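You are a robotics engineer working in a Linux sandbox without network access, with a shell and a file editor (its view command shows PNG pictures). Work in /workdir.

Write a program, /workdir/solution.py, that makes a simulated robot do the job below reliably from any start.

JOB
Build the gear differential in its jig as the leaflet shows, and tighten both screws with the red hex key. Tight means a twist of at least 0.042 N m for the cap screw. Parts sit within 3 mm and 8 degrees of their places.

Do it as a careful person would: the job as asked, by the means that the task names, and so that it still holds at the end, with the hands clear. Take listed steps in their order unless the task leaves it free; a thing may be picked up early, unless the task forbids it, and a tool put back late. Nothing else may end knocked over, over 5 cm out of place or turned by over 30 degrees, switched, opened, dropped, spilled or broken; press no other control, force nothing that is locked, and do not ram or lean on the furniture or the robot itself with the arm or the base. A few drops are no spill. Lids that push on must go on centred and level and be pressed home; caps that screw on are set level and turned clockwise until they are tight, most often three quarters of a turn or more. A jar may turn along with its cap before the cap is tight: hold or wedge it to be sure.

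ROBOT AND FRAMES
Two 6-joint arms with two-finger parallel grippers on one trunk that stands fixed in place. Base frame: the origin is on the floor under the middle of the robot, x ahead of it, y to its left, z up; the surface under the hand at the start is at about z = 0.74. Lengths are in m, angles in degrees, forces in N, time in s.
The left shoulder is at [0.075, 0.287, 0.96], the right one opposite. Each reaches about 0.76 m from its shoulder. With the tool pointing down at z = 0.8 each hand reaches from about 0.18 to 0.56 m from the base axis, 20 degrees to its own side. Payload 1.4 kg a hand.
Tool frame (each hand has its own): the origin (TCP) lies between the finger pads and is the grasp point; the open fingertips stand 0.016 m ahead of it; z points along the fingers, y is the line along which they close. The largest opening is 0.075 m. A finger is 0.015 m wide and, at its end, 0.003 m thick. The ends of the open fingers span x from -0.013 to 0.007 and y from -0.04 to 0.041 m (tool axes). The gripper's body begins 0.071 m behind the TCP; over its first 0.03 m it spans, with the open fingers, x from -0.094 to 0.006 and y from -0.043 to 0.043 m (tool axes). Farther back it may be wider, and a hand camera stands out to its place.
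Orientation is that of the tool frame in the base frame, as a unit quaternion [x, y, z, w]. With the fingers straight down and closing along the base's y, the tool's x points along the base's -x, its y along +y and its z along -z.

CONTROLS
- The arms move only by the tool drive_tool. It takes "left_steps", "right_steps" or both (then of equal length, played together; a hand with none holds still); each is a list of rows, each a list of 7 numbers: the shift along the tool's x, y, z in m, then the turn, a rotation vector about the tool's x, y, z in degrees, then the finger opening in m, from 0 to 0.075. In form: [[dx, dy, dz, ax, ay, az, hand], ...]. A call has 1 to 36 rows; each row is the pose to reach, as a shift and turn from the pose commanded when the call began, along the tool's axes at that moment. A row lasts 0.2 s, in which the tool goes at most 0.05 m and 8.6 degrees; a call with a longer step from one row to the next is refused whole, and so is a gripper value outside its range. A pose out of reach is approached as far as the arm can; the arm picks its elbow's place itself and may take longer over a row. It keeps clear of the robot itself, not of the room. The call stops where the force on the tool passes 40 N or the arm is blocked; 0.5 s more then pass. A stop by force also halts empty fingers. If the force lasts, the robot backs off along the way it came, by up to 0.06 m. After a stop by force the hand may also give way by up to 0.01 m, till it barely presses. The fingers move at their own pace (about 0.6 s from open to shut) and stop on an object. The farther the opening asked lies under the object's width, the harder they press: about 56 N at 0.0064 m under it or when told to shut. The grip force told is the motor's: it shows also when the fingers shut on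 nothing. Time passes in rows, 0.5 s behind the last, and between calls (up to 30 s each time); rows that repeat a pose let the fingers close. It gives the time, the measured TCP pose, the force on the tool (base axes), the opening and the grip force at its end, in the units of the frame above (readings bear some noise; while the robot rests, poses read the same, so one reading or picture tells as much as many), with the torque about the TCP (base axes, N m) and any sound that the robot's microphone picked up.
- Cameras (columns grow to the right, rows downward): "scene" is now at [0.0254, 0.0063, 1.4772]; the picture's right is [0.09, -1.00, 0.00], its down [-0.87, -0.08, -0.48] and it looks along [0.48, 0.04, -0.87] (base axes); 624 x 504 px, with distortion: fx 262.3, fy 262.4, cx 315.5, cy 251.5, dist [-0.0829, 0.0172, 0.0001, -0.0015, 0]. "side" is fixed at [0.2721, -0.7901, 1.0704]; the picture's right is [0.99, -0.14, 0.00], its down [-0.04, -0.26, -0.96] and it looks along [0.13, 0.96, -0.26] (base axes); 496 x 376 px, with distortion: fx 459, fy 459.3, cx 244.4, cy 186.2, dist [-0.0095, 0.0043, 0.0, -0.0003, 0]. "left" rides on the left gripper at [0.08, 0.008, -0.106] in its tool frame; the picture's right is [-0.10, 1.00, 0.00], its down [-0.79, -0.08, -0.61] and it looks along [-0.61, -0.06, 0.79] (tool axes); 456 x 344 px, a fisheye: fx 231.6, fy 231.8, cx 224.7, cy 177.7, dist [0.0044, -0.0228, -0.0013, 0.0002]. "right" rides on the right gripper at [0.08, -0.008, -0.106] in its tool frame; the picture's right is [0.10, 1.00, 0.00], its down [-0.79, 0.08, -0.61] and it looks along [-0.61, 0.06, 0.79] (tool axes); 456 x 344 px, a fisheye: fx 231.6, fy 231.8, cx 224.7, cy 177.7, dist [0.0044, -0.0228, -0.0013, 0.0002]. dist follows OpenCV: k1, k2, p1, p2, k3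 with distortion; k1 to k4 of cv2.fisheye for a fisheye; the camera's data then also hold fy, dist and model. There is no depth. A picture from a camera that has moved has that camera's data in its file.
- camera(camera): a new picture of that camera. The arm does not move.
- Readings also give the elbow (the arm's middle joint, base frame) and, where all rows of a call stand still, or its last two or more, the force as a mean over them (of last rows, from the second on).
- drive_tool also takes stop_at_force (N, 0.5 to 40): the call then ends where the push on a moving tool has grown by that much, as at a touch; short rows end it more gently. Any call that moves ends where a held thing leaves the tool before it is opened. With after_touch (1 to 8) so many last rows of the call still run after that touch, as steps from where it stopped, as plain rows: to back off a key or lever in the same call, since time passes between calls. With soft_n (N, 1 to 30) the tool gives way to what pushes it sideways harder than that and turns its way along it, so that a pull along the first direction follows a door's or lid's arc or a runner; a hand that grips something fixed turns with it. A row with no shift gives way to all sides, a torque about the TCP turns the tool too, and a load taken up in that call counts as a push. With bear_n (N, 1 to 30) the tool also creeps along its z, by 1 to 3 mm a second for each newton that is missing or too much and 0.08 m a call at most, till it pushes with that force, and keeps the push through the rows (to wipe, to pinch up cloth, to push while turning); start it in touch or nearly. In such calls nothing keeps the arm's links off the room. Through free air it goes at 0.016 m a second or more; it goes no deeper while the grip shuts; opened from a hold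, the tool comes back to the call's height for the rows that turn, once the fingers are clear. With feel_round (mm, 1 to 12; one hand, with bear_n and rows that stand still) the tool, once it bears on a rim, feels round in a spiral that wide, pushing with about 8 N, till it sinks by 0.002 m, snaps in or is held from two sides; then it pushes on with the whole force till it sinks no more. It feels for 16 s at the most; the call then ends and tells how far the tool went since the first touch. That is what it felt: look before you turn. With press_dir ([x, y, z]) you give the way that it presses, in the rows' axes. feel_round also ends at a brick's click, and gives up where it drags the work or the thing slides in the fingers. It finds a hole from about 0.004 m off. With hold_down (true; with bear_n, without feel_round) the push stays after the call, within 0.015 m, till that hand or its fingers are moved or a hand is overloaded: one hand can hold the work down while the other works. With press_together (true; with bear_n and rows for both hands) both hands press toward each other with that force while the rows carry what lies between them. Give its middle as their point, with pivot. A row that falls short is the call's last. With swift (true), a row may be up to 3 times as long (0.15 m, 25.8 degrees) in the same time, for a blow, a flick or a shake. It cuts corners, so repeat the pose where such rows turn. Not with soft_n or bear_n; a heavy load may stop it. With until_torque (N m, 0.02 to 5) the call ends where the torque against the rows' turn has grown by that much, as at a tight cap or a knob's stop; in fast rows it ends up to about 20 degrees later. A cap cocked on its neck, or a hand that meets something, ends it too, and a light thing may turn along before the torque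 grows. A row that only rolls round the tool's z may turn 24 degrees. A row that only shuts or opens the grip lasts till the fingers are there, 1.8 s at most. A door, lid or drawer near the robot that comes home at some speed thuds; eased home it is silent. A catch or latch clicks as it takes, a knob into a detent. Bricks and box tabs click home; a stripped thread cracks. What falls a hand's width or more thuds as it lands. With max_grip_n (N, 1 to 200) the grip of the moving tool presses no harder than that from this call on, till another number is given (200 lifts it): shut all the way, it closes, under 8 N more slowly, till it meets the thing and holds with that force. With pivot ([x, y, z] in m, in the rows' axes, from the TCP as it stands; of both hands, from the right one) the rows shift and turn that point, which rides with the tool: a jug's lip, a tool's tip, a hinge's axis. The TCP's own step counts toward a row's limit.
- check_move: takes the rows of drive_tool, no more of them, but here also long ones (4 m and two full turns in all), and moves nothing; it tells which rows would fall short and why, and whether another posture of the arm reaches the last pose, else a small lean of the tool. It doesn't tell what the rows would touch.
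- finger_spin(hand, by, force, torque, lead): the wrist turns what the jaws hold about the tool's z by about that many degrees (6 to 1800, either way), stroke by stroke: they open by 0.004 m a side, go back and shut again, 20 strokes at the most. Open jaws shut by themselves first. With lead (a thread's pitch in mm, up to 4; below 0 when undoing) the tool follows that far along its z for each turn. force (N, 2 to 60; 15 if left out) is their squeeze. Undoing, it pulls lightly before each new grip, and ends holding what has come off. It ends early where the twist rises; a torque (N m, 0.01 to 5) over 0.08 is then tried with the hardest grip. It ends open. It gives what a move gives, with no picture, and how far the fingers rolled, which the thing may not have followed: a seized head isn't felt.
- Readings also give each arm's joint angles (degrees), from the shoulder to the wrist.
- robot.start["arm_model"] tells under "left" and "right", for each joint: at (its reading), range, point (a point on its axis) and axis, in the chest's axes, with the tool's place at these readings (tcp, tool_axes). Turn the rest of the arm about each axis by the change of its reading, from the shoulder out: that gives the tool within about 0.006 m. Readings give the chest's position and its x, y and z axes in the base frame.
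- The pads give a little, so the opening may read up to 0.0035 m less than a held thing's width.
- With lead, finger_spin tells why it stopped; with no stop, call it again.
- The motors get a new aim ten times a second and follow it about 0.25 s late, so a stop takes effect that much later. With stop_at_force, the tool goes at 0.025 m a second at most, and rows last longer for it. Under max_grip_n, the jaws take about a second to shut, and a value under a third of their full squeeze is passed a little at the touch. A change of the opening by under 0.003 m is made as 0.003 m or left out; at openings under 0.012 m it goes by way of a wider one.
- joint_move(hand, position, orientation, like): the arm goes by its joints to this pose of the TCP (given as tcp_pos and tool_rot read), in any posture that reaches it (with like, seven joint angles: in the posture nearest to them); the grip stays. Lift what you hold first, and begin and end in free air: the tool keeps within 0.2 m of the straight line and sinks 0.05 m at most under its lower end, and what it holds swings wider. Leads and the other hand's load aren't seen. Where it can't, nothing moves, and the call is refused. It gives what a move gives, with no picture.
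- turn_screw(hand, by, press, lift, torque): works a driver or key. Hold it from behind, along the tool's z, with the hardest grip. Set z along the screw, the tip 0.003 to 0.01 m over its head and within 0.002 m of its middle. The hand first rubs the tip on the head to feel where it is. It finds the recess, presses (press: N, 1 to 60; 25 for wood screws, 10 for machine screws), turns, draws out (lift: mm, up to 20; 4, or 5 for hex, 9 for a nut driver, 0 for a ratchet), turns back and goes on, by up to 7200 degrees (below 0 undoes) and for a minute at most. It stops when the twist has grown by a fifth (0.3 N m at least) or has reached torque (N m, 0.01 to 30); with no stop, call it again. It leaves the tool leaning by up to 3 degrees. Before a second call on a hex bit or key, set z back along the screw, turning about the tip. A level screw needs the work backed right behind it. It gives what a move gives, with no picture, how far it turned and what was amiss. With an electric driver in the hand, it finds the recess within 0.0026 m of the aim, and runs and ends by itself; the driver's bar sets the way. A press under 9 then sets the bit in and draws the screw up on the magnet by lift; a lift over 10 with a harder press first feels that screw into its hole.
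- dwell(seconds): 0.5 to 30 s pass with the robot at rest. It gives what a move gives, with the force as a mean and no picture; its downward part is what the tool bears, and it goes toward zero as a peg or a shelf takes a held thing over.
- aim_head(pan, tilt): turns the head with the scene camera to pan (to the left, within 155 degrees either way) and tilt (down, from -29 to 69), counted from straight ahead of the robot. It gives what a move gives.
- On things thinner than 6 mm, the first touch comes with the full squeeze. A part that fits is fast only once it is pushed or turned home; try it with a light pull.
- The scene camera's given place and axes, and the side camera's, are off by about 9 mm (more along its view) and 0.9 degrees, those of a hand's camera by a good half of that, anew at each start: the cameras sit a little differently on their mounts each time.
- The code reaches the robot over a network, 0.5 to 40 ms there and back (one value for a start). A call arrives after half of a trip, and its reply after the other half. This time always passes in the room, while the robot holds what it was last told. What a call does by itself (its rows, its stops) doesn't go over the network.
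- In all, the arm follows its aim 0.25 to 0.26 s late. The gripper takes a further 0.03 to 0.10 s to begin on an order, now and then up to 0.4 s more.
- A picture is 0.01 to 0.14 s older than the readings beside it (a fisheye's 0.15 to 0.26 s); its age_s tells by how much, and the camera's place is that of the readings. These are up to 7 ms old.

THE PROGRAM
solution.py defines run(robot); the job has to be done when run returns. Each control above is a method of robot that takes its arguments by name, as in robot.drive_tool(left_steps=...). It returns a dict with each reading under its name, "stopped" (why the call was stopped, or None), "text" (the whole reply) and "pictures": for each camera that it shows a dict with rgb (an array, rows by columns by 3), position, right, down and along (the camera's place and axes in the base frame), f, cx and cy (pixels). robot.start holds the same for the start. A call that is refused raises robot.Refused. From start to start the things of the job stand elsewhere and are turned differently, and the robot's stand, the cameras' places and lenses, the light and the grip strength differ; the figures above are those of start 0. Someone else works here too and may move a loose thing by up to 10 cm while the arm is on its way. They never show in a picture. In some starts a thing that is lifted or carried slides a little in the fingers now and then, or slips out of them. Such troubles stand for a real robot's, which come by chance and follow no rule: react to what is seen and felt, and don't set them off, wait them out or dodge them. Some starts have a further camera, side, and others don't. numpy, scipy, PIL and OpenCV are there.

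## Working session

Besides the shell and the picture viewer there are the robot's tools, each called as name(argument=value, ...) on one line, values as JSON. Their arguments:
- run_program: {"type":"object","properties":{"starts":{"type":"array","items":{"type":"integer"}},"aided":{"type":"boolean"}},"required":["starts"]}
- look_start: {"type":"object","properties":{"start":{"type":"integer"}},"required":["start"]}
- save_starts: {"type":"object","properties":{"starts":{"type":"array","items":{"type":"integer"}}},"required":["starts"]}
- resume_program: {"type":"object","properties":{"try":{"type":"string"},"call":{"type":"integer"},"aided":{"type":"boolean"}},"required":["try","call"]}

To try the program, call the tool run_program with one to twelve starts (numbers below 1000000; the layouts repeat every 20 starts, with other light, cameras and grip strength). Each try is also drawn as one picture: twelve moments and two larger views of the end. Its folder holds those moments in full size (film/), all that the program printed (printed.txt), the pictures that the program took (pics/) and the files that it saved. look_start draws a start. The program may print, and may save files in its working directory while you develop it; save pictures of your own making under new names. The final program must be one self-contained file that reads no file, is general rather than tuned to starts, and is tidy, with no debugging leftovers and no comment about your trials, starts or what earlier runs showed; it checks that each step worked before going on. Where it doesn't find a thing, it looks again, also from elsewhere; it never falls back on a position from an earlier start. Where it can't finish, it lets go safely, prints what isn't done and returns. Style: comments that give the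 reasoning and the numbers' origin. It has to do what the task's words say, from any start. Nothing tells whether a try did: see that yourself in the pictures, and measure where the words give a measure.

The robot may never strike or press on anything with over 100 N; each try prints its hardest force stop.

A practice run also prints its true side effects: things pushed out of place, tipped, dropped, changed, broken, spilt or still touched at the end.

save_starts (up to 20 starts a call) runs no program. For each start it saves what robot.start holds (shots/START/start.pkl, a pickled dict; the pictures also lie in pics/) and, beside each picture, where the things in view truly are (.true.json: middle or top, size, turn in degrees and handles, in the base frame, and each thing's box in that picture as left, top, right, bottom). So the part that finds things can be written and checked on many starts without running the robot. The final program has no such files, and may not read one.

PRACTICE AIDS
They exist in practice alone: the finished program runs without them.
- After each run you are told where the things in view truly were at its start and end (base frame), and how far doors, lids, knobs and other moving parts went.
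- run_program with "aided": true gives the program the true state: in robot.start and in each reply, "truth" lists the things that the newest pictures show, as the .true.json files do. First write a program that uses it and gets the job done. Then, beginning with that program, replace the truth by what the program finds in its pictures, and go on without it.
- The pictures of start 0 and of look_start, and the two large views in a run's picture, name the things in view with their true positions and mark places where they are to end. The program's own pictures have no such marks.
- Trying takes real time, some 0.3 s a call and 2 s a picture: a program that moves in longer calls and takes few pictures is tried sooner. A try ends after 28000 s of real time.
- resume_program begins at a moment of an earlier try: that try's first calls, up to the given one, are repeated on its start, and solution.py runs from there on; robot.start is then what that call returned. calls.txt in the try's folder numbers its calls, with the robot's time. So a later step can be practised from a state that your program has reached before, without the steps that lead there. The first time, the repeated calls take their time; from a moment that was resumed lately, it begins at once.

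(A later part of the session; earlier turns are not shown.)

```bash
cd /workdir && ls && wc -l src/*.py && cat build.sh && nproc
```

```text
__pycache__
aid.py
build.sh
ct.sh
ds.py
ed.py
exp1.py
exp10.py
exp11.py
exp12.py
exp13.py
exp14.py
exp15.py
exp2.py
exp3.py
exp34.py
exp35.py
exp4.py
exp40.py
exp5.py
exp6.py
exp7.py
exp8.py
exp9.py
ft.sh
geo.json
geo3.pkl
geofit.py
go.py
jl.py
ks.py
ks.sh
lib.py
mk.sh
mks.py
mont.py
old
pics
pr.sh
q1.py
q2.py
runs
sel.py
shots
show.py
solution.py
sq.sh
src
src_ctx10
src_ctx6
src_ctx8
src_ctx9
start0
t1.py
t10.py
t11.py
t12.py
t13.py
t14.py
t15.py
t16.py
t17.py
t18.py
t19.py
t2.py
t20.py
t21.py
t22.py
t23.py
t24.py
t25.py
t26.py
t27.py
t3.py
t30.py
t31.py
t32.py
t33.py
t34.py
t35.py
t36.py
t37.py
t38.py
t39.py
t4.py
t40.py
t41.py
t42.py
t43.py
t44.py
t45.py
t46.py
t47.py
t48.py
t49.py
t5.py
t50.py
t6.py
t7.py
t8.py
t9.py
tr.py
up.py
view
   143 src/a_base.py
   208 src/b_shape.py
    71 src/c_models.py
   222 src/d_view.py
   100 src/dev.py
   219 src/e_world.py
   231 src/f_motion.py
   238 src/g_cell.py
   409 src/h_find.py
   141 src/i_stock.py
   422 src/j_handle.py
   248 src/k_fit.py
   354 src/l_key.py
    78 src/m_job.py
  3084 total
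#!/bin/bash
# build.sh exp.py : dev build ; build.sh : final build
cd /workdir
if [ -n "$1" ]; then cat src/[a-z]_*.py src/dev.py "$@" > solution.py
else cat src/[a-z]_*.py | grep -v '#dev' > solution.py; fi
python3 -m py_compile solution.py
2
```

```bash
cd /workdir && cat src/l_key.py
```

```text
# ---------------------------------------------------------------------------- tightening

SCREW_RUN = 4.5 * MM  # from the start of its thread to tight
THREAD = 0.7 * MM / (2 * math.pi)  # advance per radian
SOCKET = 2.7 * MM  # its depth
GIVE = 1.2 * MM  # a tip that bears on a head seems to be this much below it
SIXTH = 60 * RAD  # the key fits the socket again after this turn,
PLAY = 9 * RAD  # give or take this
# The wrist gives by a degree for each 0.175 N m, and that lag is read more surely than the torque. This much of
# it, twice running, is four times the twist that is asked for and a third of what the thread bears.
TIGHT = 1.1 * RAD


class Thread:
    """What has been felt of one screw.

    No camera shows its socket, so `odds` tells how likely each of the PLACES is for its middle, against where the
    screw is thought to be, together with each of the PHASES as a heading at which the key fits it.
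    """

    PLACES = 0.25 * MM * (np.stack(np.indices((25, 25)), -1) - 12)
    PHASES = np.arange(30) * 2 * RAD

    def __init__(self):
        self.odds = self.near(np.zeros(2), 0.4 * MM) * np.ones(len(self.PHASES))
        self.top, self.felt = 0, False  # the head's height against its first; whether it has been felt lately
        self.drift = np.zeros(3)  # how far from its aim the key tends to land
        self.turned = 0
        self.lags = []  # (heading, lag) of the turning key; a loose screw leaves only the arm's own friction
        self.strained = 0  # how often in a row the lag has been that of a tight screw
        self.doubted = False

    def run(self):
        """The share of its way that the screw has gone, by the count of its turns."""
        return self.turned * THREAD / SCREW_RUN

    def usual(self, angle):
        near = [lag for at, lag in self.lags if abs(wrap(at - angle)) < 16 * RAD]
        return min(np.median(near), 0.8 * RAD) if len(near) > 2 else 0.3 * RAD

    def near(self, place, width):
        return np.exp(-0.5 * (norm(self.PLACES - place[:2], axis=-1, keepdims=True) / width) ** 2)

    def suits(self, angle):
        return 1 / (1 + (wrap(self.PHASES - angle, SIXTH) / PLAY) ** 6)

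    def blurred(self, mm, degrees):
        """The odds after a chance change of that size, with a fiftieth left for anything else."""
        odds = gaussian_filter(self.odds, (4 * mm, 4 * mm, degrees / 2), mode=("constant", "constant", "wrap"))
        anywhere = self.near(np.zeros(2), 1.2 * MM) * np.ones(len(self.PHASES))
        return odds / odds.sum() + 0.02 * anywhere / anywhere.sum()

    def offer(self, ends):
        """The heading and the shift at which the key is likeliest to go in, with a long stroke ahead of it."""
        angles = ends[0] + 4 * RAD - (ends[0] + 4 * RAD - self.PHASES) % SIXTH
        worth = self.blurred(0.6, 4) @ self.suits(self.PHASES[:, None]) * (angles - ends[1] + 1.5 * SIXTH)
        i, j, k = np.unravel_index(worth.argmax(), worth.shape)
        return angles[k], np.r_[self.PLACES[i, j], 0]

    def missed(self, off, angle):
        """Takes in that the key stayed on the head. The socket would have taken it from about 0.7 mm off."""
        self.odds = self.blurred(0.1, 0) * (1 - 0.85 * self.near(off, 0.6 * MM) * self.suits(angle))
        self.top += off[2] * (0.7 if off[2] > 0 else 0.25)

    def entered(self, off, angle, creep):
        """Takes in that the key went in, and that its tip is from now on thought to be farther by `creep`."""
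        odds = self.blurred(0.1, 0) * self.near(off, 0.35 * MM) * self.suits(angle)
        self.odds = np.roll(odds, np.rint(creep[:2] / (0.25 * MM)).astype(int), (0, 1))
        self.top += 0.3 * (off[2] + SOCKET)

    def followed(self, start, end, inside):
        """Takes in a stroke. A loose screw mostly goes with the key as it sat; else it trails by the play."""
        odds = np.roll(self.blurred(0.2, 2 if inside else 60), round((end - start) / self.PHASES[1]), -1)
        trailing = np.exp(-0.5 * (wrap(self.PHASES - end - PLAY, SIXTH) / (3 * RAD)) ** 2)
        self.odds = 0.79 * odds + odds.sum(-1, keepdims=True) * (0.15 * trailing / trailing.sum() + 0.06 / len(trailing))


class Tightener(Fitter):
    """Works the screws with the key: strokes, with the key lifted out and turned back between them."""

    def __init__(self, robot):
        super().__init__(robot)
        self.threads = {name: Thread() for name in SCREWS}
        self.planned = {}  # the stroke on each screw that the key was taken for

    def head(self, name):
        """The top of a screw, as far as it has been run down."""
        return apply(self.seat(name), SHAPES["screw"].hi * Z) + self.threads[name].top * Z

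    def sweep(self, hand, grip, name, margin, careful=False):
        """The headings (start, end) of the longest stroke of whole sixths that a hand can make on a screw, or None."""
        top, fine = self.head(name), []
        for angle in np.arange(0, 360, 5) * RAD:
            low, high = (hand.joints_for(frame(top + up * Z, rz(angle)) @ grip, margin) for up in (-0.005, 0.008))
            fine.append(low is not None and high is not None and abs(low[4]) < 70 * RAD
                        and min(low[2], high[2]) - hand.chain.crank > SHAKY + margin / 2
                        and (not careful or self.room(hand, low, None, None, ("key", "left", "right"), 0.007) > 0.005))
        count, first = max((len(list(itertools.takewhile(bool, (fine * 2)[i:i + 72]))), i) for i in range(72))
        middle, half = (first + (count - 1) / 2) * 5 * RAD - RAD, (count - 2) // 12 * SIXTH / 2
        return (middle + half, middle - half) if half > 0 else None

    def key_hand(self):
        return self.world.grips["key"][0] if "key" in self.world.grips else None

    def berth(self, hand, grip, taken):
        """The best way to put the key back that was `taken` at a pose: its cost, and its turn as a fold of its seat.

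        The pictures can't tell the handle's ends apart, so the seat may be counted from the other one.
        """
        ways, half = [], 0.5 * (math.cos(heading(taken) - heading(self.seat("key"))) < 0)
        for twist in (0, 15, -15):
            T = lifted(self.seat("key", half + twist / 360), self.fits["key"].drop) @ grip
            ways.append((self.strain(hand, lifted(T, 0.028), T, lifted(T, 0.045)) + abs(twist) / 30, half + twist / 360))
        return min(ways)

    def fetch_key(self):
        """Takes the key with the lean that gives the longest strokes on both screws. Returns the hand."""
        key, rated = self.study("key"), {}
        if "key" not in self.fits:
            board = self.things["flange board"]
            self.fits["key"] = Fit(board.name, spot(*KEY_TUBE, 7.9) @ frame(R=rz(heading(key.T) - heading(board.T))), 1, [35.5], 10)
        if key.T[2, 2] < 0.7:
            self.put_in("key")
            key = self.study("key")

        def lengths(hand, grip):
            """The strokes on both screws, then those with a wider margin and the key a little askew."""
            way = hand, *grip[2, :3].round(3)
            if way not in rated:
                rated[way] = [-np.diff(self.sweep(hand, grip @ frame(R=ry(askew * RAD)), name, margin * RAD) or (0, 0))[0]
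                              for askew, margin in ((0, 5), (-4, 8), (4, 8)) for name in SCREWS]
            return rated[way]

        def uses(hand, grip):
            twist = wrap(math.atan2(-grip[0, 1], grip[1, 1]), math.pi)
            square = frame(R=rz(-twist)) @ grip
            cost, fold = self.berth(hand, square, key.T)
            if cost < math.inf and all(lengths(hand, square)[:2]):
                cost += 3 * abs(twist) + sum(1.5 / max(length, 0.5) for length in lengths(hand, square))
                yield cost, lifted(self.seat("key", fold), self.fits["key"].drop) @ square @ inv(grip)

        plans = [plan for plan in (self.plan(key, hold, uses) for hold in (HOLDS["key"], TWISTED_KEY)) if plan]
        if not plans:
            raise Trouble("no grip on the key reaches the screws")
        plan = min(plans, key=lambda plan: plan.cost)
        self.planned = dict(zip(SCREWS, lengths(plan.hand, plan.grip)))
        print("strokes", np.round(np.array(lengths(plan.hand, plan.grip)) / RAD), [round(p.cost, 1) for p in plans], plan.hold is TWISTED_KEY)  #dev
        self.take(key, plan)
        return plan.hand

    def return_key(self):
        hand = self.key_hand()
        if hand:
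            hand.alarm = CREPT
            self.insert(hand, "key", self.berth(hand, inv(self.load(hand)[1]), self.homes["key"])[1])
            self.inspect(hand, "key")
        else:
            self.put_in("key")

    def keyed(self, hand, tip, angle):
        """The tool's pose with the key upright, at that heading and with its tip at that point."""
        return frame(tip, rz(angle)) @ inv(self.load(hand)[1])

    def swing(self, hand, tip, angle, ends):
        """Takes the key round to a heading between the `ends` of its stroke, with its tip at that point."""
        middle = np.mean(ends)
        angles = np.linspace(middle + wrap(heading(self.things["key"].T) - middle), angle, 30)
        *way, goal = (self.keyed(hand, tip, between) for between in angles)
        # After a slide in the fingers, the present heading may be out of reach for an upright key.
        way = itertools.dropwhile(lambda T: hand.joints_for(T, 1.5 * RAD) is None, way)
        hand.glide(hand.follow([*way, goal]), 0.04)

    def gauge(self, hand, name):
        """Measures the key in the fingers, over a screw, and returns the ends of the stroke that it allows.

        The other hand sees it from the side only, so it is shown to it at two headings.
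        """
        def ends():
            found = self.sweep(hand, inv(self.load(hand)[1]), name, 4.5 * RAD, True)
            if not found or found[0] - found[1] < min(2 * SIXTH, self.planned[name] - SIXTH) - RAD:
                self.return_key()
                raise Trouble(f"the key, as it sat in the fingers, had no room to turn the {name}")
            return found

        tip, stroke = self.head(name) + 0.009 * Z, ends()
        low, high = (self.keyed(hand, tip + up * Z, np.mean(stroke)) for up in (0, 0.025))
        if norm(self.things["key"].T[:3, 3] - tip) > 0.03:
            self.park(self.other(hand))
            self.travel(hand, low if hand.joints_for(high, SHAKY / 4) is None else high)
            self.watch(hand)
            hand.slide(self.keyed(hand, tip, np.mean(stroke)), 0.01)
        else:
            self.swing(hand, tip, np.mean(stroke), stroke)
        self.observe(hand, tip + 0.03 * Z)
        stroke = ends()
        self.swing(hand, tip, stroke[0], stroke)
        self.observe(hand, tip + 0.03 * Z, 0.1)
        print("sweep", name, hand.name, np.round(np.array(stroke) / RAD))  #dev
        return stroke

    def feel(self, hand, name, shift, angle, ends, height=2.2 * MM):
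        """Sets the key down on a screw, off its middle by `shift`, from `height` over it.

        Returns where its tip then is against the head, and its heading, unless it has slid in the fingers.
        The readings miss how the arm gives under a push, by 1 to 2 mm, so a picture has to tell.
        """
        key, thread, world = self.things["key"], self.threads[name], self.world
        self.swing(hand, self.head(name) + shift + (height + 0.003) * Z, angle, ends)
        self.watch(hand)
        if hand.unsure:
            return None, None
        aim = self.head(name) + shift - thread.drift
        self.hover(hand, self.keyed(hand, aim, angle), np.zeros(3), np.r_[0.25 * MM, 0.25 * MM, 0.7 * MM, RAD, RAD, 2 * RAD], height)
        over = key.T[:3, 3] - aim  #dev
        hand.touch_down(key.T[:3, 3], key.T[2, 3] - aim[2] + 1.8 * MM, 3, 2)
        read = key.T[:3, 3] - self.head(name)  #dev
        before = world.state()
        world.shake(hand, 0.25)
        self.unsettle(0.2)
        view = self.look(hand)
        off, facing = key.T[:3, 3] - self.head(name), heading(key.T)
        world.restore(before)
        self.watch(hand, view=view)
        print(" feel %4.0f %4.0f" % (angle / RAD, (angle + wrap(facing - angle)) / RAD), "top %.1f" % (thread.top * 1e3), "shift", (shift * 1e3).round(1), "hover", (over * 1e3).round(1), "read", (read * 1e3).round(1), "off", (off * 1e3).round(1), "drift", (thread.drift * 1e3).round(1))  #dev
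        return off, facing

    def creep(self, hand, off):
        """Takes half of how far the key in a socket seems off the screw, along its handle, for a turn between the pads.

        Each stroke turns it there by 0.1 to 0.3 mm at the tip, too little to show on the handle. Returns the tip's way.
        """
        key, axis = self.things["key"], hand.tool()[:3, 1]
        pivot = apply(key.T, hand.hold.point)
        way = np.cross(axis, key.T[:3, 3] - pivot)
        angle = -0.5 * (off[:2] @ way[:2]) / (way @ way)
        key.T = frame(pivot, rot(angle * axis)) @ frame(-pivot) @ key.T
        self.world.grips["key"] = hand, inv(hand.tool()) @ key.T
        print("   creep", (angle * way * 1e3).round(2))  #dev
        return angle * way

    def draw(self, hand, name, clear=0.002):
        """Lifts the key straight off a screw."""
        clear += self.head(name)[2]
        for _ in range(3):
            if self.things["key"].T[2, 3] < clear:
                hand.slide(lifted(hand.tool(), clear + 0.0025 - self.things["key"].T[2, 3]), 0.004, False)

    def lag(self, hand, angle):
        """How far the key is short of a heading.

        A tip that is held to one side also turns the wrist, but not about the line from the tip to the wrist.
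        """
        key = self.things["key"]
        line = apply(hand.tool(), -hand.chain.tip) - key.T[:3, 3]
        return rotvec(key.T[:3, :3] @ rz(-angle)) @ line / line[2]

    def stroke(self, hand, name, off, angle, end):
        """Turns the key, in the socket at `off` from the head, from one heading to another or until the screw is tight.

        Returns whether it stayed in the socket.
        """
        key, thread = self.things["key"], self.threads[name]
        start, depth = heading(key.T), key.T[2, 3] - self.head(name)[2]
        step, inside, lags = SIXTH / 2, True, []
        while inside and thread.strained < 2 and angle > end + RAD:
            step = angle - end if angle - step < end + 8 * RAD else step
            tip = np.r_[(self.head(name) + off)[:2], key.T[2, 3]]
            hand.press_round(self.keyed(hand, tip, angle), tip, 0, -step, 4)
            angle, thread.turned, thread.top = angle - step, thread.turned + step, thread.top - THREAD * step
            moved = key.T[:3, 3] - self.head(name) - np.r_[off[:2], depth]
            # The arm's errors change by up to 5 mm along a stroke.
            inside = abs(moved[2] - 0.3 * MM) < 1.9 * MM and norm(moved[:2]) < 8 * MM
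            lags.append((angle, self.lag(hand, angle)))
            # A screw that can't be down yet has to resist twice as hard to count as tight.
            excess = (lags[-1][1] - thread.usual(angle)) / (1 if thread.run() > 0.7 else 2)
            thread.strained = thread.strained + 1 if excess > TIGHT else 0
            step = 12 * RAD if excess > TIGHT / 2 else SIXTH / 2
            print("    %4.0f" % (angle / RAD), (moved * 1e3).round(1), "lag %.2f ex %.2f" % (lags[-1][1] / RAD, excess / RAD), "in" * int(inside), hand.force, hand.torque)  #dev
        thread.lags += lags
        thread.followed(start, heading(key.T), inside)
        # The twist is taken off before the key is drawn, or it would lift the case with it.
        back = 2 * RAD + 3 * np.clip(self.lag(hand, angle), 0, 2.5 * RAD) + PLAY * (thread.strained > 0)
        hand.press_round(hand.tool(), key.T[:3, 3], 0, back, 0)
        self.unsettle(0.2 if thread.strained == 0 else 1.5)
        return inside

    def release(self, hand, name):
        """Draws the key from a tight screw, at first by less than the case sits in the jig, as it may stick there."""
        key, world = self.things["key"], self.world
        for wiggle in (6, -12, 15, 0):
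            self.draw(hand, name, 0.004)
            view, before = self.picture(hand), world.state()
            view.last = {}  #dev
            self.steady(hand, view, [self.things[mark] for mark in MARKS])
            view.own = hand.body()[:1]
            score, ring, _ = self.appraise(self.things["ring"], [view])
            stuck = score > 0.3 and ring.centre()[2] > self.things["ring"].centre()[2] + 2.4 * MM
            world.restore(before)
            if not stuck:
                return
            print("   STUCK")  #dev
            hand.touch_down(key.T[:3, 3], key.T[2, 3] - self.head(name)[2] + SOCKET, 3)
            hand.press_round(hand.tool(), key.T[:3, 3], 0, wiggle * RAD, 1)
            hand.stir(key.T[:3, 3], 1.5, 0)
        raise Trouble(f"the key sticks in the {name}")

    def tighten(self, name):
        """Runs a screw down until it is tight.

        Nothing shows whether the key is in the socket but its height, so it first feels for the rim of the head.
        """
        hand, thread = self.key_hand() or self.fetch_key(), self.threads[name]
        thread.strained = misses = patience = 0
        most = max(thread.run(), 0.85) + 0.25
        while thread.strained < 2:
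            if misses > 36 or thread.run() > most:
                raise Trouble(f"the {name} does not get tight")
            if hand.unsure or patience <= 0:
                ends, patience = self.gauge(hand, name), 9
                thread.odds = thread.blurred(0.5, 1)
            angle, shift = thread.offer(ends)
            if not thread.felt:
                thread.top = -GIVE - min(thread.run(), 1) * SCREW_RUN
                shift = 1.8 * MM * unit((self.head(name) - self.things["ring"].centre()) * [1, 1, 0])
            off, facing = self.feel(hand, name, shift, angle, ends, 2.2 * MM if thread.felt else 5 * MM)
            misses, patience = misses + 1, patience - 1
            if hand.unsure:
                patience = 0
            elif off[2] < (-2.2 * MM if not thread.felt else -SOCKET / 2 if norm(off[:2]) > 2.8 * MM else -SOCKET - 1.1 * MM):
                # It went down beside the head.
                thread.felt, patience = False, 0 if norm(off[:2]) < 3.5 * MM else patience
            elif not thread.felt:
                thread.top, thread.felt = thread.top + off[2], True
            elif off[2] > -SOCKET / 2:
                thread.missed(off, facing)
                thread.drift[:2] += 0.25 * (off - shift)[:2].clip(-MM, MM)
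                thread.drift, thread.felt = thread.drift.clip(-MM, MM), patience > 0
            else:
                creep = self.creep(hand, off)
                thread.entered(off, facing, creep)
                thread.felt = self.stroke(hand, name, off + creep, angle, ends[1] - 2 * RAD)
                misses, patience = (0, 6) if thread.felt else (misses, 0)
            if thread.strained < 2:
                self.draw(hand, name)
            print("   misses %d run %.2f" % (misses, thread.run()))  #dev
            dev_screw(self, name)  #dev
        self.release(hand, name)
        hand.withdraw(lifted(hand.tool(), 0.025))
        if thread.run() < 0.7 and not thread.doubted:
            thread.doubted, thread.felt = True, False
            raise Trouble(f"the {name} binds while it stands high")
        self.things[name].T = lifted(self.things[name].T, -SCREW_RUN)
```

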